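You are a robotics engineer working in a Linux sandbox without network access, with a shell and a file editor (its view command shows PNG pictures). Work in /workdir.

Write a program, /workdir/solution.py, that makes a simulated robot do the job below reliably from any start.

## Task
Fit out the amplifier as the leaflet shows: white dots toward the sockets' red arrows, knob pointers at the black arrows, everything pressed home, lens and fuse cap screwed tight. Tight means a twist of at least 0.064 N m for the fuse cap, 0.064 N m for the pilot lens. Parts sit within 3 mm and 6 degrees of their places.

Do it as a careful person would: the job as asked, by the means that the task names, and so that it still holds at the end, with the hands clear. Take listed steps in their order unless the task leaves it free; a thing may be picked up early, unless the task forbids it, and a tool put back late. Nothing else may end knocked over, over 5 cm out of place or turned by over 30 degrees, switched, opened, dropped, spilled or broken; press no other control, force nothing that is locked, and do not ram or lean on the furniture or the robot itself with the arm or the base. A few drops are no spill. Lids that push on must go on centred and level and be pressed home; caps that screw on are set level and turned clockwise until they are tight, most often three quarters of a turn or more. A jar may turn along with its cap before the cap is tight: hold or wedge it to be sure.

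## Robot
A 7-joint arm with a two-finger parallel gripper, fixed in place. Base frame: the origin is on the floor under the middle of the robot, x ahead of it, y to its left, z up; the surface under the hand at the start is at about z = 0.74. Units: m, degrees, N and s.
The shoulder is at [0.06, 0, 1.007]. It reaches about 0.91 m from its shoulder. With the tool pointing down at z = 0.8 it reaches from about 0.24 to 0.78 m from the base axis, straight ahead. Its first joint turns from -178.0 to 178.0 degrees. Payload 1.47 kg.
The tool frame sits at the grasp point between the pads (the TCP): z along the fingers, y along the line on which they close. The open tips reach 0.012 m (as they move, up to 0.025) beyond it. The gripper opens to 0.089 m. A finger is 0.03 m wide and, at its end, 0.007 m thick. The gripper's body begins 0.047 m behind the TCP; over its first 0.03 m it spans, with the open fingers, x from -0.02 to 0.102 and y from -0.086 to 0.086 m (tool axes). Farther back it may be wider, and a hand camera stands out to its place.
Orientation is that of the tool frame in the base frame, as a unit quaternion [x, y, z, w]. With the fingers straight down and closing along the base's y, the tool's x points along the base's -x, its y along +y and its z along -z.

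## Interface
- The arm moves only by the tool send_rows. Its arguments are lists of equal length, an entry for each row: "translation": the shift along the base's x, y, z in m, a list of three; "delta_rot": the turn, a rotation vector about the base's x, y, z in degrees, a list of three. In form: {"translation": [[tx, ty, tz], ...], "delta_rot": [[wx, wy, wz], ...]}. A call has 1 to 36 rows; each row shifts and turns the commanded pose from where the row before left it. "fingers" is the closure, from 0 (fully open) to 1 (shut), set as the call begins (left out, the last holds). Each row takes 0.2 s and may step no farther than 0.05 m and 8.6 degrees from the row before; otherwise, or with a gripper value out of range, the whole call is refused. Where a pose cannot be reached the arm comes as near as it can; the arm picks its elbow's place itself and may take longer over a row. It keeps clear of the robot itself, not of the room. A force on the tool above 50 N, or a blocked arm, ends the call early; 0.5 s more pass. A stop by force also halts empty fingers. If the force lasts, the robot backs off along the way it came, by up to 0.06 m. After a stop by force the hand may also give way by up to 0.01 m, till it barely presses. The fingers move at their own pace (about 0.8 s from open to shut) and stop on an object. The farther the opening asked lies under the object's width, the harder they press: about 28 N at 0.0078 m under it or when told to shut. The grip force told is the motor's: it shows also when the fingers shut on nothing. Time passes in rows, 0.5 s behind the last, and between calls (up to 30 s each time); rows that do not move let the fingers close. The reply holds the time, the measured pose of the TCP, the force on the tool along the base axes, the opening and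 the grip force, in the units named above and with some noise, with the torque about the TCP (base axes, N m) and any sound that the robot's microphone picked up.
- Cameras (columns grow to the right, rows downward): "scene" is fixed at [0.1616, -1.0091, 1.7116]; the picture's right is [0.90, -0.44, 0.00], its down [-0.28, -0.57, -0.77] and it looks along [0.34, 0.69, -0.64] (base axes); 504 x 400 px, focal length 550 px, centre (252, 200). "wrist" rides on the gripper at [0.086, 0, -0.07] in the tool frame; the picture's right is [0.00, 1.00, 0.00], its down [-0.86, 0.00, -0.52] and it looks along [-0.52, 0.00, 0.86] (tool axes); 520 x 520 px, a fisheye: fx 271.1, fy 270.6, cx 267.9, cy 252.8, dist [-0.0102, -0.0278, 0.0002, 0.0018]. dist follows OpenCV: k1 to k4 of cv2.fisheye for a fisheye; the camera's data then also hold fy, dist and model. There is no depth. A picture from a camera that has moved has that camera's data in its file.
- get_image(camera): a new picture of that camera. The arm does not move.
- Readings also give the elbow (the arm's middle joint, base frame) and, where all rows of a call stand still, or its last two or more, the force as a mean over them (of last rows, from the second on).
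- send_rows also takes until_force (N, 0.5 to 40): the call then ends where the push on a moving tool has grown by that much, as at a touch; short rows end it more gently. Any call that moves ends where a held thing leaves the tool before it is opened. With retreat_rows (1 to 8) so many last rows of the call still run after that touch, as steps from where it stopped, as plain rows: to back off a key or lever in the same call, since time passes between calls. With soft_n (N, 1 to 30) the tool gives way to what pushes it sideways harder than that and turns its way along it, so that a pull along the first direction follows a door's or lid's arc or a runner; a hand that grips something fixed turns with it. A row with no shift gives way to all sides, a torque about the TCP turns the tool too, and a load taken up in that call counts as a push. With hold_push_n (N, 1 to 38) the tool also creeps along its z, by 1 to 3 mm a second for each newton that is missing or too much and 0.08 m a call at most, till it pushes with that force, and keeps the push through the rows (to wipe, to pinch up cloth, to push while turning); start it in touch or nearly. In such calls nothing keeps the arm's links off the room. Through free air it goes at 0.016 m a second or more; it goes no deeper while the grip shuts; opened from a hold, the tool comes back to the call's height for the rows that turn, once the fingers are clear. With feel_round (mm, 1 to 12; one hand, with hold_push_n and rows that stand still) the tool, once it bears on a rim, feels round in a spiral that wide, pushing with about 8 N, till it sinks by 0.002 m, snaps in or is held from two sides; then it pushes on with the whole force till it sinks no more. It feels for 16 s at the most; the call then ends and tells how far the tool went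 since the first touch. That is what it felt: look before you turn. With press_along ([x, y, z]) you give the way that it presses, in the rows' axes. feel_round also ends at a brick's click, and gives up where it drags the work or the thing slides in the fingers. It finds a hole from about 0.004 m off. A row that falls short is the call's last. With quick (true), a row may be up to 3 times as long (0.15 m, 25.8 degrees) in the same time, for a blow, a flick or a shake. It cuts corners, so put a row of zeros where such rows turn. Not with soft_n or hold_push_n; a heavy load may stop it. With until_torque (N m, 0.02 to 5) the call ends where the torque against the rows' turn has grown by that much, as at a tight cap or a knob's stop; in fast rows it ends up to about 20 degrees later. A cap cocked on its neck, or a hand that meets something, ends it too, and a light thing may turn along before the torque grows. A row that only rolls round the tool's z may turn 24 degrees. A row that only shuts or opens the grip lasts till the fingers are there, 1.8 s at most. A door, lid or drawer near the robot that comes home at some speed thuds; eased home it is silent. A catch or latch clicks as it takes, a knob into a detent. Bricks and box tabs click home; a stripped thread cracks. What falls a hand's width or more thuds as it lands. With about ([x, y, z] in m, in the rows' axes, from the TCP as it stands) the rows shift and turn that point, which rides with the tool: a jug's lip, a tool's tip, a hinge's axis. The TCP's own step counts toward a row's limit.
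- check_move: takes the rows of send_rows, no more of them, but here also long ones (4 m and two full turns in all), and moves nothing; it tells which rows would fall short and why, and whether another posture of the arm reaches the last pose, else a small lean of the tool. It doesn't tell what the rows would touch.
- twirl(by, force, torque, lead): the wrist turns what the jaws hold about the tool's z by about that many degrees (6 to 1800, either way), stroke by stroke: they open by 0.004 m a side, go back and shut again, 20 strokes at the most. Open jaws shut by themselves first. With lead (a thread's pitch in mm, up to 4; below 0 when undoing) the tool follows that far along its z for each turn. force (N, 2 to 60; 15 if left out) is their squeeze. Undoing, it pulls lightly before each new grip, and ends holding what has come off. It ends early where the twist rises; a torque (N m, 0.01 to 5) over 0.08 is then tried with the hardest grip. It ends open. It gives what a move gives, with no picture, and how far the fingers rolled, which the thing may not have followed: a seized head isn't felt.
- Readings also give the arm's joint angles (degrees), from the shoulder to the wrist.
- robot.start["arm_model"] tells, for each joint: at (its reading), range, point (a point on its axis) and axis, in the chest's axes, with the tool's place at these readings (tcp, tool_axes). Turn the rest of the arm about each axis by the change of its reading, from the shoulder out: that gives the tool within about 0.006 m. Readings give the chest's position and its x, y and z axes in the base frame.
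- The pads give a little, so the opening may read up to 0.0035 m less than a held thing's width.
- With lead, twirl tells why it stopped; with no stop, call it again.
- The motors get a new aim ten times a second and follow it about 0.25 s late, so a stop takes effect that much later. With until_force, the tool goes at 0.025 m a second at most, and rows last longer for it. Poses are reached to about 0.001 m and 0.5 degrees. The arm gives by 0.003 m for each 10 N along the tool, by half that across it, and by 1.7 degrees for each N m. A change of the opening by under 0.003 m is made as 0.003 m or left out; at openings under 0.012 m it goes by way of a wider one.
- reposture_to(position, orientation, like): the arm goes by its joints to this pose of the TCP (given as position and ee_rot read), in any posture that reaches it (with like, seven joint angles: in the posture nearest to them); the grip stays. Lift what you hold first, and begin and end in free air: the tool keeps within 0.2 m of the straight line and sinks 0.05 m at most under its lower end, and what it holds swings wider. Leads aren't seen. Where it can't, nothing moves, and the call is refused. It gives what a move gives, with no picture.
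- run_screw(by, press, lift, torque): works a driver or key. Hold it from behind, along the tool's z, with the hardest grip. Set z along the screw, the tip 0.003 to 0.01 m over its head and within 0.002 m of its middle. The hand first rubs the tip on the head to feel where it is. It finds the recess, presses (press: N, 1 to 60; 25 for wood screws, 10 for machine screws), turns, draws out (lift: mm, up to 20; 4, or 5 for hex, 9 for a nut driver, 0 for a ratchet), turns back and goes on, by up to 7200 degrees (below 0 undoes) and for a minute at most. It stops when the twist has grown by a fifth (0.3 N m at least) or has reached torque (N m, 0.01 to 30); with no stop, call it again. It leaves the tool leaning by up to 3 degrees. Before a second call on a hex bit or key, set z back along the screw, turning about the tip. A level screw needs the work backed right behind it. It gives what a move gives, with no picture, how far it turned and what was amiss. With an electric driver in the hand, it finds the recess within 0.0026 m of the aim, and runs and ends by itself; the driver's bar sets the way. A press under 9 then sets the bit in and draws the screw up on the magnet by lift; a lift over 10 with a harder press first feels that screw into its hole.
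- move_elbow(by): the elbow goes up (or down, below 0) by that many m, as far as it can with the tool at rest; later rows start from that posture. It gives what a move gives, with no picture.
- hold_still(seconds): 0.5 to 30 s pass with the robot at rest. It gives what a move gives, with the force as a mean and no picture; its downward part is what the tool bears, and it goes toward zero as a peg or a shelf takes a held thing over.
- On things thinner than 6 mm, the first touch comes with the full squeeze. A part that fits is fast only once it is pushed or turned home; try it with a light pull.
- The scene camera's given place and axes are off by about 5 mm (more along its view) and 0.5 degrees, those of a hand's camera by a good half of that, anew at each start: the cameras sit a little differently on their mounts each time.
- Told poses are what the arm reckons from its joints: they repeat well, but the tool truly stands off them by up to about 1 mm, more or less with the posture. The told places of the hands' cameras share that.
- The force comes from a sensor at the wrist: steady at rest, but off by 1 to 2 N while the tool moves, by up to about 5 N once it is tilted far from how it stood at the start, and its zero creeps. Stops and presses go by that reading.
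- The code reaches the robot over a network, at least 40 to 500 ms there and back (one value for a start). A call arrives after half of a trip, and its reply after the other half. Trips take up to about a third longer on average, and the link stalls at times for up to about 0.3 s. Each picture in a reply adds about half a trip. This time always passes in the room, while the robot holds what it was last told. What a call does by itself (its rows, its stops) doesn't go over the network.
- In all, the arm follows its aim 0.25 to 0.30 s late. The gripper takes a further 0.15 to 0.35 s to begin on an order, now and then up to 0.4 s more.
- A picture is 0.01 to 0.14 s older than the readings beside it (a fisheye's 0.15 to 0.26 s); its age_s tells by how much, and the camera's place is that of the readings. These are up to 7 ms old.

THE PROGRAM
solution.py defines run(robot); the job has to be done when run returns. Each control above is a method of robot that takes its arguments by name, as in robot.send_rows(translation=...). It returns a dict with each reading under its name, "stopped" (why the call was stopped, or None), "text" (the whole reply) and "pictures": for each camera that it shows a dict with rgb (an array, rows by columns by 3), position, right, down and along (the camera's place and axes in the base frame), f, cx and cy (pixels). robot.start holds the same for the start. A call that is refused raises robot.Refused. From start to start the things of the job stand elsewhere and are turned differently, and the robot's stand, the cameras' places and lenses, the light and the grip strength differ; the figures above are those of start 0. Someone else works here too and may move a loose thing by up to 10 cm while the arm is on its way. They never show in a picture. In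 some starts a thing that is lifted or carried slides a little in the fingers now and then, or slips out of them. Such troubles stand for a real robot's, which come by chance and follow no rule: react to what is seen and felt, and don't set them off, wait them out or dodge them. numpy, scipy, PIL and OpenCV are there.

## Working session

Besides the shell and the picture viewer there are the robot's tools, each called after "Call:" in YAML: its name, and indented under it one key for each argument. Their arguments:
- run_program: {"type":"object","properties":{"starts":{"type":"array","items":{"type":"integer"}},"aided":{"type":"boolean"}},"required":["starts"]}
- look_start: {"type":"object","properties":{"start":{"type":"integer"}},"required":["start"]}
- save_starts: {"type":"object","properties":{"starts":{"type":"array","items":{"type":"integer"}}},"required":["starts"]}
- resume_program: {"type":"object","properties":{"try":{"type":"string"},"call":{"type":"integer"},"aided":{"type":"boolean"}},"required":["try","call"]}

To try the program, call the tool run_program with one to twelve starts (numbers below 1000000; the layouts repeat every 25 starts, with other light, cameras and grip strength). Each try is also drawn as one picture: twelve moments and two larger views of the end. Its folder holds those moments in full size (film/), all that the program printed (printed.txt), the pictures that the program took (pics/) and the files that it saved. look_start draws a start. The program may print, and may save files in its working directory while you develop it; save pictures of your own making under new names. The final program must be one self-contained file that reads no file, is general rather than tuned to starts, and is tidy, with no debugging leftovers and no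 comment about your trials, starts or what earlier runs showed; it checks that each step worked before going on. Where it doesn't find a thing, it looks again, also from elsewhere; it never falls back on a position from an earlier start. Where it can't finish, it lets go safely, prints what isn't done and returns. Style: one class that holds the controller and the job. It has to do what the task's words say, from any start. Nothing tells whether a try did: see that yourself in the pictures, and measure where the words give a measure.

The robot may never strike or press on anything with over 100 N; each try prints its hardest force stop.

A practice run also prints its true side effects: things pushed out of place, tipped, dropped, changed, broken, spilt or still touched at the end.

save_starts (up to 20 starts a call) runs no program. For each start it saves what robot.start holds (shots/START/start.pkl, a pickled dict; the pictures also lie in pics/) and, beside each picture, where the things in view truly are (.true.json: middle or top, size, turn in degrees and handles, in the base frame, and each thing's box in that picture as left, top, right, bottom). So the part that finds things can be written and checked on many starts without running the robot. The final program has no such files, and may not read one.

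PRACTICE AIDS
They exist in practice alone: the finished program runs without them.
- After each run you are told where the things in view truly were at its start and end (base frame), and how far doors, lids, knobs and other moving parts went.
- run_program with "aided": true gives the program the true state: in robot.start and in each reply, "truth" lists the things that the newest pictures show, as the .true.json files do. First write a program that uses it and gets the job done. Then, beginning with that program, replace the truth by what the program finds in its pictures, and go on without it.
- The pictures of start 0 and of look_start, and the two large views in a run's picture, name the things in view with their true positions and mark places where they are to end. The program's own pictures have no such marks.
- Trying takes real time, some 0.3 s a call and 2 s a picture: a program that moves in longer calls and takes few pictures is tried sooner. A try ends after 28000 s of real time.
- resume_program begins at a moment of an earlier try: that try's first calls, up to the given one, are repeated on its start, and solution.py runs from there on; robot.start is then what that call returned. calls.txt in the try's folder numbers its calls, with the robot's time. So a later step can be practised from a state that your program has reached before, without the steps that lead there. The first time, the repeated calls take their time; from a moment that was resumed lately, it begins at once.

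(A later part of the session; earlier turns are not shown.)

```bash
cd /workdir && ls && wc -l src/*.py && grep -n "kind.opening\|\.opening" src/*.py
```

```text
__pycache__
ba1.py
build.sh
ed.py
exp
k.sh
kin_test.py
l.sh
lint.py
ll.sh
meas.py
off.py
pics
r.sh
runs
s.sh
shots
solution.py
src
src_c6
src_c7
start0
t_a.py
t_cal.py
t_cand.py
t_col.py
t_crop.py
t_dbg.py
t_det.py
t_dim.py
t_dot.py
t_end.py
t_end2.py
t_g.py
t_gap.py
t_gmm.py
t_h.py
t_hand.py
t_hand2.py
t_hist.py
t_ik.py
t_k.py
t_kit.py
t_knob.py
t_knob2.py
t_lamp.py
t_lay.py
t_map.py
t_none.py
t_plan.py
t_rich.py
t_ring.py
t_roll.py
t_scr.py
t_sh.py
t_shd.py
t_shd2.py
t_show.py
t_st.py
t_sur.py
t_sv.py
t_true.py
t_v.py
t_x.py
t_yaw.py
tmp
tools_sheet.py
    22 src/00_head.py
   246 src/10_util.py
    36 src/20_kit.py
   139 src/22_parts.py
    93 src/24_holds.py
   159 src/30_control.py
   167 src/40_camera.py
   307 src/50_see.py
   158 src/55_marks.py
   179 src/60_plan.py
   213 src/70_skills.py
   227 src/80_job.py
     4 src/90_run.py
    90 src/base0.py
   104 src/dev.py
    47 src/vt.py
  2191 total
src/30_control.py:11:        self.opening = 1000 * robot.start["grip_width"]
src/30_control.py:72:        self.opening = max(opening, min(self.width(), 89))
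src/30_control.py:104:        balls = np.vstack([hand_balls(self.opening), self.load])
src/40_camera.py:47:        cost += np.where(clearance(tools, np.vstack([hand_balls(self.opening), self.load]), solids) < 15, np.inf, 0)
src/60_plan.py:37:        if opening and abs(opening - self.opening) > 1:
src/60_plan.py:62:        return self.ease(poses[:, None] @ grips.holds, grips.opening, solids)
src/60_plan.py:67:        return SimpleNamespace(part=part, hold=grips.holds[hold], width=grips.widths[hold], opening=grips.opening,
src/60_plan.py:103:        clear = clearance(grips.holds, hand_balls(grips.opening), [box(-300, 300, -300, 300, -99, 0)]) > 0.8
src/60_plan.py:106:        take, put = (self.ease(poses[:, None] @ holds, grips.opening, solids) for poses in (starts, ends))
src/60_plan.py:173:        onward = self.ease(goals[:, ::3, None] @ grips.holds[slant < 1], grips.opening, solids).min(2)
src/70_skills.py:9:        self.approach(tool, standoff, self.solids(), kind.opening)
src/70_skills.py:19:            self.grip(kind.opening)
src/70_skills.py:93:        self.grip(part.kind.opening)
src/70_skills.py:112:        cost = self.ease(rests @ invert(self.in_hand), kind.opening, self.solids()) + tip / 5
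src/80_job.py:103:            self.grip(part.kind.opening)
src/80_job.py:116:        self.grip(part.kind.opening)
src/80_job.py:134:            self.approach(tool, tool @ pose(-STANDOFF * Z), self.solids(), KNOB.opening)
src/80_job.py:138:            self.grip(KNOB.opening)
src/80_job.py:225:            self.grip(self.held.kind.opening)
```

```bash
cd /workdir && cat src/70_skills.py
```

```text
    # ------------------------------------------------------------------------------ skills

    def take(self, hop):
        """Grips a part as planned and lifts it; tells whether it was still there."""
        part, kind, tool = hop.part, hop.part.kind, hop.start @ hop.hold
        standoff = tool @ pose(-STANDOFF * Z)
        self.hop = hop
        self.approach(tool, standoff, self.solids(), kind.opening)
        if not self.confirm(part):
            return False
        if self.move(tool, step=5, until_force=7):
            if np.linalg.norm((self.tool() - tool)[:3, 3]) > 3.5:
                self.move(standoff)
                raise RuntimeError(f"the fingers met something on their way to the {kind.name}")
            self.shift(Z)
        self.grip(hop.width - 9)
        if abs(self.width() + 1 - hop.width) > min(4.5, hop.width / 2):
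            self.grip(kind.opening)
            self.move(standoff)
            raise RuntimeError(f"the fingers missed the {kind.name}")
        self.in_hand = pose((invert(self.tool()) @ tool)[:3, 3] * [1, 0, 1]) @ invert(hop.hold)
        self.held, self.held_width, part.at = part, self.width(), None
        self.load = np.c_[apply(self.in_hand, kind.skin), np.full(len(kind.skin), 2.0)]
        self.heard.discard("snap")
        if self.shift(40 * Z, step=5, until_force=15):
            self.check_hold()
            raise RuntimeError(f"the {kind.name} didn't come free")
        self.check_hold()
        return True

    def confirm(self, part):
        """Tells from the standoff whether a part still is where it was seen; it isn't doubted twice at one place."""
        view, centre, support = self.snap(), middle(part.kind, part.at), self.support(part)
        self.hide([view], part)
        here = self.refine(part.kind, part.at, [view], support, (0.5, 0.5, 0.5, 1, 1, 0), 3)[0]
        near = self.refine(part.kind, part.at, [view], support, (3, 3, 3, 3, 3, 0))[0]
        self.dbg = here, near
        if here > max(0.15, near - 0.15) or any(np.linalg.norm(centre - place) < 4 for place in part.doubts):
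            return True
        part.doubts.append(centre)
        return False

    def check_hold(self):
        """Notes where a part that has slipped out will have landed."""
        if self.width() < self.held_width - 3:
            part, at = self.held, self.tool() @ self.in_hand
            part.at = pose((self.ground(middle(part.kind, at)) - apply(at, part.kind.skin)[:, 2].min()) * Z) @ at
            self.held, self.load = None, np.zeros((0, 4))
            raise RuntimeError(f"the {part.kind.name} slipped out of the fingers")

    def above(self, goal):
        """How far the held part is above a pose."""
        return (self.tool() @ self.in_hand - goal)[2, 3]

    def lower(self, goal, entry):
        """Carries the held part over a pose and lowers it till it touches, which it may from the entry height on."""
        tool = goal @ invert(self.in_hand)
        self.approach(tool, pose((entry + 28) * Z) @ tool, self.solids())
        self.check_hold()
        if not self.move(pose((entry + 4) * Z) @ tool, step=5, until_force=5):
            self.move(pose(-9 * Z) @ tool, step=1.2, until_force=4)
        self.check_hold()

    def probe(self, goal, lengthways, sideways):
        """Lifts the held part a little and lowers it again, so far aside of a pose; tells how high it lands."""
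        tool = goal @ invert(self.in_hand)
        across, height = unit(tool[:3, 1] * [1, 1, 0]), self.above(goal)
        aside = pose(lengthways * np.cross(Z, across) + sideways * across) @ tool
        heights = np.linspace(height + 4, -6, min(int(height / 1.2) + 8, 30))
        self.follow(np.concatenate([[pose(4 * Z) @ self.aim], pose(np.outer(heights, Z)) @ aside]), until_force=4)
        self.check_hold()
        return self.above(goal)

    def seat(self, goal, entry, rim, force=0):
        """Lowers the held part into its place; while it lands higher than the rim height, pushes or tries again a little aside."""
        self.lower(goal, entry)
        if self.above(goal) > entry + 8:
            raise RuntimeError(f"the {self.held.kind.name} touched too early")
        for aside in [(0, 0)] + PROBES:
            if any(aside):
                self.probe(goal, *aside)
            if force and self.above(goal) > rim:
                self.push(force, self.above(goal) - rim / 2)
                self.check_hold()
            if self.above(goal) < rim:
                return
        raise RuntimeError(f"the {self.held.kind.name} didn't go into its place")

    def let_go(self, at):
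        """Opens the fingers round the held part, which is then at that pose, and draws back."""
        part = self.held
        self.grip(part.kind.opening)
        part.at, self.held, self.load = at, None, np.zeros((0, 4))
        self.move(self.aim @ pose(-STANDOFF * Z), step=10)

    def set_down(self, at):
        """Puts the held part down: a standing valve in its ring, anything else on the ground."""
        kind = self.held.kind
        if (kind.keyed or kind in (GUARD, FUSE)) and lean(at[:3, 2]) < 1:
            self.seat(at, 13 if kind.round else 26, 6)
        else:
            self.lower(at, 4)
        self.let_go(at)

    def lay_aside(self):
        """Lays the held part on the bare table, as flat as the hand allows."""
        kind = self.held.kind
        yaw, tip, roll = grid(np.arange(0, 360, 30), (0, 10, 20, 30), (0, 180))
        flat = turn(Y, tip - 90) @ turn(Z, roll) if kind.round else turn(X, 90 - tip) @ turn(Z, roll)
        rests = (self.table_spots(self.held, 3)[:, None] @ resting(kind, turn(Z, yaw) @ flat))
        cost = self.ease(rests @ invert(self.in_hand), kind.opening, self.solids()) + tip / 5
        if not np.isfinite(cost).any():
            raise RuntimeError(f"no place to lay the {kind.name} down")
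        rest = rests[np.unravel_index(cost.argmin(), cost.shape)]
        self.lower(rest, 25)
        self.let_go(rest)

    def nudge(self, part):
        """Rolls or pushes a part a little way into the open; tells whether there was a way to."""
        tool, shift = self.plan_nudge(part, self.solids(part))
        if tool is None:
            return False
        part.nudges.append((middle(part.kind, part.at), unit(shift)))
        self.approach(tool, pose(45 * Z) @ tool, self.solids(), 0)
        if not self.move(pose(8 * Z) @ tool, step=5, until_force=4):
            self.move(pose(-3 * Z) @ tool, step=0.8, until_force=2.5)
        if abs(unit(shift) @ part.at[:3, 2]) < 0.3:
            self.shift(shift, step=1.2, still=3, hold_push_n=4, press_along=[0, 0, -1])
        else:
            self.shift(shift, step=1.6, until_force=8)
            self.shift(-2 * unit(shift))
        self.shift(6 * Z, step=1)
        self.shift(40 * Z)
        return True

    def twist(self, axis, degrees, step=5.0, rise=0.0, **options):
        """Turns the hand about an upright axis."""
        shares = np.linspace(0, 1, int(np.clip(np.ceil(abs(degrees) / step), 1, 36)) + 1)[1:]
        return self.follow(pose(axis + np.outer(rise * shares, Z)) @ turn(Z, degrees * shares) @ pose(-axis) @ self.aim, **options)

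    def torque(self, axis):
        """The torque on the tool about an upright axis."""
        force = self.rest()
        return self.reading["moment"][2] + np.cross(self.tool()[:3, 3] - axis, force)[2] / 1000

    def turned(self, start):
        """How far the hand has turned clockwise since it was at a pose."""
        return wrap(heading((start @ invert(self.aim))[:, 0]))

    def catch_thread(self, hop, entry, rim):
        """Sets the held cap on its neck and turns it till it withstands a light pull; tells where the turn began."""
        axis = hop.end[:3, 3]
        self.lower(hop.end, entry)
        for aside in [(0, 0)] + PROBES:
            if (self.probe(hop.end, *aside) if any(aside) else self.above(hop.end)) < rim:
                start = self.aim
                self.shift(-1.2 * Z)
                cocked = self.twist(axis, -min(hop.stroke, 50), step=3, until_torque=0.1)
                if not cocked and self.shift(6 * Z, step=0.5, until_force=4):
                    return start
                self.twist(axis, self.turned(start))
        raise RuntimeError(f"the {self.held.kind.name} didn't catch its thread")

    def tighten(self, axis, start, stroke, zero):
        """One stroke on a thread, in small steps once it gets stiff; tells whether the cap is tight."""
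        stiff = False
        while stroke - self.turned(start) > 1.5:
            left = stroke - self.turned(start)
            if stiff:
                stopped = self.twist(axis, -min(left, 3))
            else:
                stopped = self.twist(axis, -left, rise=-left * LEAD / 360, until_torque=0.09)
            torque = self.torque(axis) - zero
            log("STROKE %.0f %s %.3f" % (self.turned(start), stopped, torque), self.reading["force"], self.width())
            if torque > TIGHT:
                return True
            stiff = stopped or torque > TIGHT / 2
        return False

    def push(self, limit, depth):
        """Presses straight down till something snaps home, the force reaches the limit or the tool has sunk so deep.

        The arm gives outward under the load, so the aim leans toward the shoulder and yields to any side force.
        """
        zero, force, start = self.rest(), np.zeros(3), self.tool()
        inward = unit((self.shoulder - start[:3, 3]) * [1, 1, 0])
        for _ in range(14):
            if force[2] > limit - 1.5 or "snap" in self.heard or (start - self.tool())[2, 3] > depth:
                break
            step = min(0.6 * (limit - force[2]), 5 if limit > 20 else 2.5)
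            self.shift(step * (0.3 * inward - Z) + 0.3 * force * [1, 1, 0], step=2, still=2)
            force = self.reading["force"] - zero
        self.move(self.tool(), step=4)

    def press(self, point, force=0):
        """Touches a point from above with the shut fingertips, and presses on it with up to that force.

        Tells how far above the point the tips came to rest.
        """
        solids = [solid for solid in self.solids() if distance(point[None] - 2 * Z, [solid])[0] > 0]
        slant, roll = grid((0, 10, 20), np.arange(0, 360, 15))
        outward = unit((point - self.shoulder) * [1, 1, 0])
        tools = along(point, np.tan(np.radians(slant))[:, None] * outward - Z, level(roll)) @ pose(-fingertips(0) * Z)
        tool = tools[(self.ease(pose(6 * Z) @ tools, 0, solids) + slant).argmin()]
        self.approach(tool, pose(25 * Z) @ tool, self.solids(), 0)
        if not self.move(pose(9 * Z) @ tool, step=5, until_force=5):
            self.move(pose(-8 * Z) @ tool, step=0.6, until_force=3)
        if force:
            self.push(force, 12)
        height = (self.tool() - tool)[2, 3]
        self.move(pose(25 * Z) @ tool, step=10)
        return height
```

```bash
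cd /workdir && cat src/80_job.py src/90_run.py src/dev.py exp/full.py
```

```text
    # ------------------------------------------------------------------------------ fetching a part

    def examine(self, part):
        """Finds a part, and which way round it is."""
        views = self.locate(part)
        if part.kind is SHIELD:
            self.find_open_end(part)
        elif part.kind is KNOB and abs(part.at[2, 2]) > 0.99:
            self.find_pointer(part, views)

    def plan_stand(self, part, shunned=None):
        """The next hop toward a place where a part stands in the open."""
        solids = self.solids(part)
        hop = self.plan_hop(part, *self.stands(part, solids, shunned or part), solids)
        hop.final = False
        return hop if np.isfinite(hop.cost) else self.plan_escape(part, solids)

    def can_take(self, part, solids):
        return any(np.isfinite(self.ease_of(grips, part.at @ grips.rolls, solids)).any()
                   for grips in [part.kind.usual] + part.kind.spares)

    def move_away(self, other, part):
        """Takes a neighbour away from a part; tells whether there was a way to."""
        if not self.can_take(other, self.solids(other)):
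            return False
        self.examine(other)
        hop = self.plan_stand(other, part)
        if np.isfinite(hop.cost) and self.take(hop):
            self.set_down(hop.end)
        return np.isfinite(hop.cost)

    def make_room(self, part):
        """Moves the neighbour that keeps the fingers from a part; else nudges the part; else moves any neighbour."""
        others = [other for other in self.parts if other is not part and not other.fitted and other.at is not None]
        gaps = [distance(apply(other.at, other.kind.skin), placed(part.at, part.kind.solids), 99).min() for other in others]
        near = [others[index] for index in np.argsort(gaps) if gaps[index] < 70]
        if not (any(self.can_take(part, self.solids(part, other)) and self.move_away(other, part) for other in near)
                or self.nudge(part) or any(other.kind is not FUSE and self.move_away(other, part) for other in near)
                or any(lean(other.at[:3, 2]) > 20 and self.nudge(other) for other in near)):
            raise RuntimeError(f"no way to take the {part.kind.name}")

    def plan_next(self, part, goal, may_move):
        """The next hop of a part on its way to its place; it may be moved first where that gives a better hold."""
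        kind, solids = part.kind, self.solids(part)
        if kind in (GUARD, FUSE):
            hop = self.plan_hop(part, goal @ kind.usual.rolls, lean(-kind.usual.holds[:, :3, 2]) / 20, solids)
            return hop if np.isfinite(hop.cost) else self.plan_escape(part, solids)
        if lean(part.at[:3, 2]) > 8:
            return self.plan_stand(part)
        if kind.keyed:
            self.find_dot(part)
        hop = (self.plan_screw if kind in (CAP, LENS) else self.plan_fit)(part, goal, solids)
        if not np.isfinite(hop.least):
            raise RuntimeError(f"the hand can't reach the {kind.name}'s place")
        if not np.isfinite(hop.cost) or (hop.cost > hop.least + 4 and may_move):
            other = self.plan_stand(part)
            hop = other if np.isfinite(other.cost) else hop
        return hop

    def fetch(self, part, goal):
        """Takes a part in a hold that suits its place, after standing it up or giving it room where need be."""
        may_move = True
        for _ in range(14):
            self.examine(part)
            hop = self.plan_next(part, goal, may_move)
            if not np.isfinite(hop.cost):
                self.make_room(part)
            elif self.take(hop):
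                if hop.final:
                    return hop
                may_move &= lean(hop.start[:3, 2]) > 8
                self.set_down(hop.end)
        raise RuntimeError(f"the {part.kind.name} couldn't be taken the right way")

    # ------------------------------------------------------------------------------ the steps

    def press_home(self, part):
        height = self.press(apply(part.at, part.kind.height * Z), 42)
        if not -4 < height < (3 if "snap" in self.heard else 1.5):
            raise RuntimeError(f"the {part.kind.name} isn't home")

    def push_on(self, part, goal, entry, rim):
        """Sets a valve, the capacitor, a shield or the guard in its place and presses it home."""
        self.seat(self.fetch(part, goal).end, entry, rim, 11)
        self.let_go(goal)
        self.press_home(part)

    def insert_fuse(self, part, goal, entry, rim):
        self.seat(self.fetch(part, goal).end, entry, rim)
        self.let_go(goal)
        if abs(self.press(apply(goal, FUSE.height * Z))) > 3.5:
            raise RuntimeError("the fuse isn't in its holder")

    def screw_on(self, part, goal, entry, rim):
        """Sets the lens or the fuse cap on its neck and turns it, stroke by stroke, till it is tight."""
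        hop = self.fetch(part, goal)
        start = self.catch_thread(hop, entry, rim)
        axis, width, total = goal[:3, 3], hop.width, 0.0
        part.at, self.held, self.load = goal, None, np.zeros((0, 4))
        while total < 1500:
            total += self.turned(start)
            self.grip(part.kind.opening)
            self.twist(axis, self.turned(start), step=8)
            zero = self.torque(axis)
            self.grip(width - 9)
            if abs(self.width() - width) > 4.5:
                break
            if self.tighten(axis, start, hop.stroke, zero):
                log("TIGHT", total + self.turned(start))
                self.held = part
                self.let_go(goal)
                if abs(self.press(apply(goal, part.kind.height * Z)) + 0.5) > 2:
                    raise RuntimeError(f"the {part.kind.name} isn't down on its seat")
                return
        self.grip(part.kind.opening)
        raise RuntimeError(f"the {part.kind.name} didn't get tight")

    def fit_knob(self, part, goal, entry, rim):
        """Sets a knob on its shaft, turns it till its pointer is right and presses it home."""
        hop = self.fetch(part, goal)
        self.seat(hop.end, entry, rim, 11)
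        tool = self.aim
        self.let_go(goal)
        for _ in range(4):
            view = self.look(apply(goal, KNOB.height * Z), 130, self.solids())
            pointer = self.pointer_in(view, goal)
            if pointer is None:
                break
            error = wrap(pointer - heading(goal[:3, 0]))
            log("POINTER", error, truth_of(self, KNOB, goal[:3, 3]))
            if abs(error) < 2.5:
                return self.press_home(part)
            self.approach(tool, tool @ pose(-STANDOFF * Z), self.solids(), KNOB.opening)
            self.move(pose(Z) @ tool, step=5, until_force=5)
            self.grip(KNOB.width - 9)
            self.twist(goal[:3, 3], -np.clip(error, -15, 15), step=2, until_torque=0.1)
            self.grip(KNOB.opening)
            self.move(self.aim @ pose(-STANDOFF * Z), step=10)
        raise RuntimeError("a knob's pointer isn't at its arrow")

    # ------------------------------------------------------------------------------ the job

    def steps(self):
        """The leaflet's steps: the kind of part, its pose on the chassis, how it is fitted, and two heights above that pose.

        From the first of them on the part may touch; below the second it has found its way in.
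        """
        valves = zip((RECTIFIER, CAPACITOR, PREAMP, PREAMP, POWER, POWER), SOCKETS)
        return ([(kind, pose((*place, VALVE_FOOT)) @ HALF_TURN, self.push_on, 13, 7) for kind, place in valves]
                + [(SHIELD, pose((*place, 805)), self.push_on, 72, 8) for place in SOCKETS[2:4]]
                + [(GUARD, pose((*np.mean(BUSHES, 0), 803)) @ turn(Z, 90), self.push_on, 50, 9),
                   (FUSE, pose((*HOLDER, 806)), self.insert_fuse, 19, 12),
                   (LENS, pose((*LAMP, 807)), self.screw_on, 12, 5.2),
                   (CAP, pose((*HOLDER, 818)), self.screw_on, 22, 5.6)]
                + [(KNOB, pose((*place, 806)), self.fit_knob, 15, 8) for place in SHAFTS])

    def put_back(self):
        """Gets rid of the held part: a valve is laid aside, anything else goes back to where it came from if it can."""
        ways = [lambda: self.set_down(self.hop.start)] * (not self.held.kind.keyed) + [self.lay_aside]
        for way in ways:
            try:
                self.check_hold()
                self.shift(70 * Z, step=5, until_force=25)
                self.check_hold()
                return way()
            except RuntimeError:
                if self.held is None:
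                    return
        self.shift(-170 * Z, step=5, until_force=4)
        self.let_go(self.tool() @ self.in_hand)

    def recover(self):
        """Frees the hand after a step has gone wrong."""
        self.rest()
        self.aim = self.tool()
        if self.hop is not None:
            self.hop.part.failed.append(self.hop.hold)
        if self.held is not None:
            self.put_back()
        self.shift(30 * Z, step=5, until_force=15)
        self.hop = None

    def carry_out(self, kind, place, method, entry, rim):
        """Does one step, with whichever loose part of its kind is handiest, and tries again where it goes wrong."""
        parts = [part for part in self.parts if part.kind is kind and not part.fitted]
        parts.sort(key=lambda part: 200 if part.at is None else lean(part.at[:3, 2]))
        for attempt in range(6):
            part = parts[0]
            try:
                self.check_chassis()
                method(part, self.amp @ place, entry, rim)
            except (RuntimeError, self.robot.Refused) as trouble:
                print(f"{trouble}; trying again")
                self.recover()
                if attempt % 2 and (part.at is None or np.linalg.norm((part.at - self.amp @ place)[:3, 3]) > 30):
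                    parts.append(parts.pop(0))
            else:
                part.fitted, self.hop = True, None
                return True
        return False

    def secure(self):
        """Presses the guard, the shields and the knobs home anew when something was heard to pop loose."""
        if "pop" in self.heard:
            self.heard.clear()
            for part in self.parts:
                if part.fitted and part.kind in (GUARD, SHIELD, KNOB):
                    self.press_home(part)
                    self.heard.discard("snap")

    def work(self):
        """Does the leaflet's steps in their order, and prints those that are left undone."""
        steps = self.steps()
        try:
            self.find_kit()
            self.survey(SURVEYS[0])
            while steps and self.carry_out(*steps[0]):
                steps.pop(0)
                self.secure()
        except (RuntimeError, self.robot.Refused) as trouble:
            print(f"stopped: {trouble}")
        if self.held is not None:
            self.shift(-250 * Z, step=8, until_force=4)
            self.grip(self.held.kind.opening)
        self.shift(80 * Z, until_force=15)
        print("not done: " + ", ".join(step[0].name for step in steps) if steps else "the amplifier is fitted out")


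def run(robot):
    AmplifierJob(robot).work()

import pickle, time, os, traceback
np.set_printoptions(precision=1, suppress=True, linewidth=200)
cv2.setNumThreads(1)
def log(*a):
    with open('log.txt', 'a') as f: print(*a, file=f)
SKIP = ('clock', 'position', 'ee_rot', 'force', 'moment', 'grip_width', 'finger_force', 'joint angles', 'elbow', 'chest position', 'chest axes', "joints allow a turn about the tool's z of")
class Proxy:
    def __init__(s, robot):
        s.r = robot; s.start = robot.start; s.Refused = robot.Refused; s.n = 0; s.pics = 0; s.truth = robot.start.get('truth'); s.last = robot.start; s.job = None; s.known = {}
        pickle.dump(dict(robot.start), open('start.pkl', 'wb'))
    def __getattr__(s, name):
        f = getattr(s.r, name)
        def call(**k):
            try: o = f(**k)
            except s.Refused as e:
                log('   REFUSED', name, str(e)[:200]); raise
            s.n += 1
            if o.get('truth'): s.truth = o['truth']
            if name == 'get_image':
                with open('views.pkl', 'ab') as g: pickle.dump((s.n, dict(o), {a: b for a, b in s.last.items() if a != 'pictures'}), g)
                log('   #%d pic%d %s' % (s.n, s.pics, k['camera'])); s.pics += 1
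                for t in o.get('truth') or []:
                    c = 1000 * np.array(t['centre']); old = s.known.setdefault(t['name'], [])
                    if any(np.linalg.norm(c - x) < 2.5 for x in old): continue
                    if s.pics > 11 and t['name'] in list(TRUE.values()) + ['amplifier chassis']: log('MOVED', t['name'], K(s.job, c), 'tilt', t.get('tilt'), 'yaw', t.get('yaw'), 'call', s.n)
                    old.append(c)
                return o
            if 'position' in o: s.last = o
            extra = [x[:140] for x in o['text'].split('\n') if x.split(':')[0] not in SKIP and not x.startswith('mean force')]
            if name != 'hold_still' and 'position' in o:
                p = 1000 * np.array(o['position'])
                if s.job is not None and s.job.amp is not None: p = apply(invert(s.job.amp), p)
                opts = {a: (round(b, 3) if isinstance(b, float) else b) for a, b in k.items() if a not in ('translation', 'delta_rot', 'position', 'orientation', 'like')}
                if name == 'reposture_to':
                    log('   #%d t%.0f swing K%s q%s dq%.0f' % (s.n, o['clock'], p.round(), np.round(o['joint angles']).astype(int), np.abs(np.array(o['joint angles']) - k['like']).max()), extra or '')
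                else:
                    log('   #%d t%.0f %s K%s F%s w%.1f/%.0f' % (s.n, o['clock'], name[:5], p, np.array(o['force']), 1000 * o['grip_width'], o['finger_force']), opts or '', extra or '')
            return o
        return call

TRUE = {'capacitor': 'plug-in capacitor', 'rectifier': 'rectifier valve', 'preamp valve': 'preamp valve', 'power valve': 'power valve', 'shield': 'valve shield', 'guard': 'valve guard', 'fuse cap': 'fuse cap', 'lens': 'pilot lens', 'knob': 'pointer knob', 'fuse': 'cartridge fuse'}
def K(j, p): return apply(invert(j.amp), p)
def truth_of(j, kind, c):
    T = [t for t in (j.robot.truth or []) if t['name'] == TRUE[kind.name] or (kind is FUSE and 'cartridge' in t['name'])]
    if not T: return ''
    t = min(T, key=lambda t: np.linalg.norm(1000 * np.array(t['centre']) - c))
    return 'TRUE d%s tilt %s yaw %s ft %s' % (1000 * np.array(t['centre']) - c, t.get('tilt'), t.get('yaw'), t.get('foot_top_z'))
def state(j):
    with open('state.pkl', 'ab') as g:
        pickle.dump(dict(n=j.robot.n, amp=j.amp, bench=j.bench, eye=j.eye, bare=j.bare, white=j.white, parts=[{a: b for a, b in vars(p).items() if a != 'kind'} for p in j.parts]), g)
def load_state(j, path, n):
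    with open(path, 'rb') as g:
        while True:
            try: s = pickle.load(g)
            except EOFError: break
            if s['n'] <= n: best = s
    for a in ('amp', 'bench', 'eye', 'bare', 'white'): setattr(j, a, best[a])
    for p, d in zip(j.parts, best['parts']): vars(p).update(d)
def show(j, x):
    if isinstance(x, SimpleNamespace):
        if hasattr(x, 'kind'): return x.kind.name
        if hasattr(x, 'cost'): return x.part.kind.name[:5] + ' hop(%.1f/%.1f %s)' % (x.cost, getattr(x, 'least', 0), 'final' if x.final else 'rest')
        return '.'
    if callable(x): return '.'
    if isinstance(x, np.ndarray): return str(K(j, x[:3, 3])) if x.shape == (4, 4) else (str(x) if x.size < 5 else '.')
    if isinstance(x, (float, np.floating)): return '%.2f' % x
    if isinstance(x, (list, tuple)): return '.'
    return str(x)
def traced(name):
    f = getattr(AmplifierJob, name)
    def g(j, *a, **k):
        t = time.process_time()
        if name in ('push_on', 'insert_fuse', 'screw_on', 'fit_knob', 'take', 'survey', 'recover', 'nudge', 'make_room', 'secure'): log('>', name, *[show(j, x) for x in a], 'call', j.robot.n); state(j)
        try: o = f(j, *a, **k)
        except RuntimeError as e:
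            log('!', name, e); raise
        extra = ''
        p = a[0] if a and hasattr(a[0], 'kind') else None
        if name in ('locate', 'find_dot') and p.at is not None:
            extra = 'K%s tilt %.0f head %.1f q%.2f ' % (K(j, middle(p.kind, p.at)), lean(p.at[:3, 2]), heading(p.at[:3, 0]), getattr(p, 'quality', 0)) + truth_of(j, p.kind, middle(p.kind, p.at))
        if name == 'confirm': extra = 'here %.2f near %.2f' % j.dbg
        if name in ('seat', 'lower') and j.held: extra = 'above %.1f' % j.above(a[0])
        if name == 'press': extra = str(j.heard)
        if name == 'plan_nudge': log('< plan_nudge', show(j, o[0]), o[1]); return o
        if name in ('push_on', 'insert_fuse', 'screw_on', 'fit_knob', 'take', 'recover', 'nudge', 'make_room', 'drive'): return o
        if name == 'dot_in': extra = '%s from %.0f c%.2f z%.1f' % (o[0] and round(float(o[0]), 1), o[1], *j.dbg[1:])
        if name == 'end_is_closed': extra = 'ratio %.2f facing %.2f' % j.dbg
        if name.startswith('plan_'):
            h = o.hold; p = o.part; extra = 'lean %d>%d end K%s' % (lean(-(o.start @ h)[:3, 2]), lean(-(o.end @ h)[:3, 2]), K(j, middle(p.kind, o.end)).round()) + ' pitch %d %s' % (lean(-h[:3, 2]), getattr(o, 'stroke', ''))
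        if name == 'check_chassis': extra = '%s %.2f' % (j.amp[:3, 3], heading(j.amp[:, 0]))
        if name == 'survey': extra = ' '.join('%s%s' % (q.kind.name[:3], None if q.at is None else K(j, middle(q.kind, q.at))[:2].round().astype(int)) for q in j.parts if not q.fitted)
        log('<', name, '' if o is None or name == 'dot_in' else show(j, o), extra, 'cpu%.0f' % (time.process_time() - t) if time.process_time() - t > 2 else '')
        if name in ('locate', 'survey', 'find_dot', 'press'): state(j)
        return o
    setattr(AmplifierJob, name, g)
for _n in vars(AmplifierJob).copy():
    if _n in 'push_on insert_fuse screw_on fit_knob recover nudge make_room drive plan_nudge take press survey locate find_dot confirm dot_in plan_hop plan_escape lay_aside plan_fit check_chassis lower seat end_is_closed plan_screw'.split(): traced(_n)
def begin(robot):
    r = Proxy(robot); j = AmplifierJob(r); r.job = j
    return r, j
def one(j, kind): return [p for p in j.parts if p.kind is kind and not p.fitted][0]
def check(j, p):
    j.look(middle(p.kind, p.at), 170, j.solids(), j.amp[:3, 0] - Z); log('END', p.kind.name, truth_of(j, p.kind, middle(p.kind, p.at)))

def run(robot):
    r, j = begin(robot)
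    fk = j.find_kit
    def find():
        fk(); pickle.dump((j.amp, j.eye), open('cal.pkl', 'wb')); log('KIT', j.amp[:3, 3], heading(j.amp[:, 0]))
    j.find_kit = find
    try:
        j.work()
        for y in (70, -70): j.look(apply(j.amp, (-20, y, PLATE + 30)), 230, j.solids(), 0.5 * j.amp[:3, 0] - Z)
    except Exception:
        log(traceback.format_exc()[-900:])
    state(j); log('CPU', time.process_time(), 'RSS', __import__('resource').getrusage(0).ru_maxrss // 1000)
```

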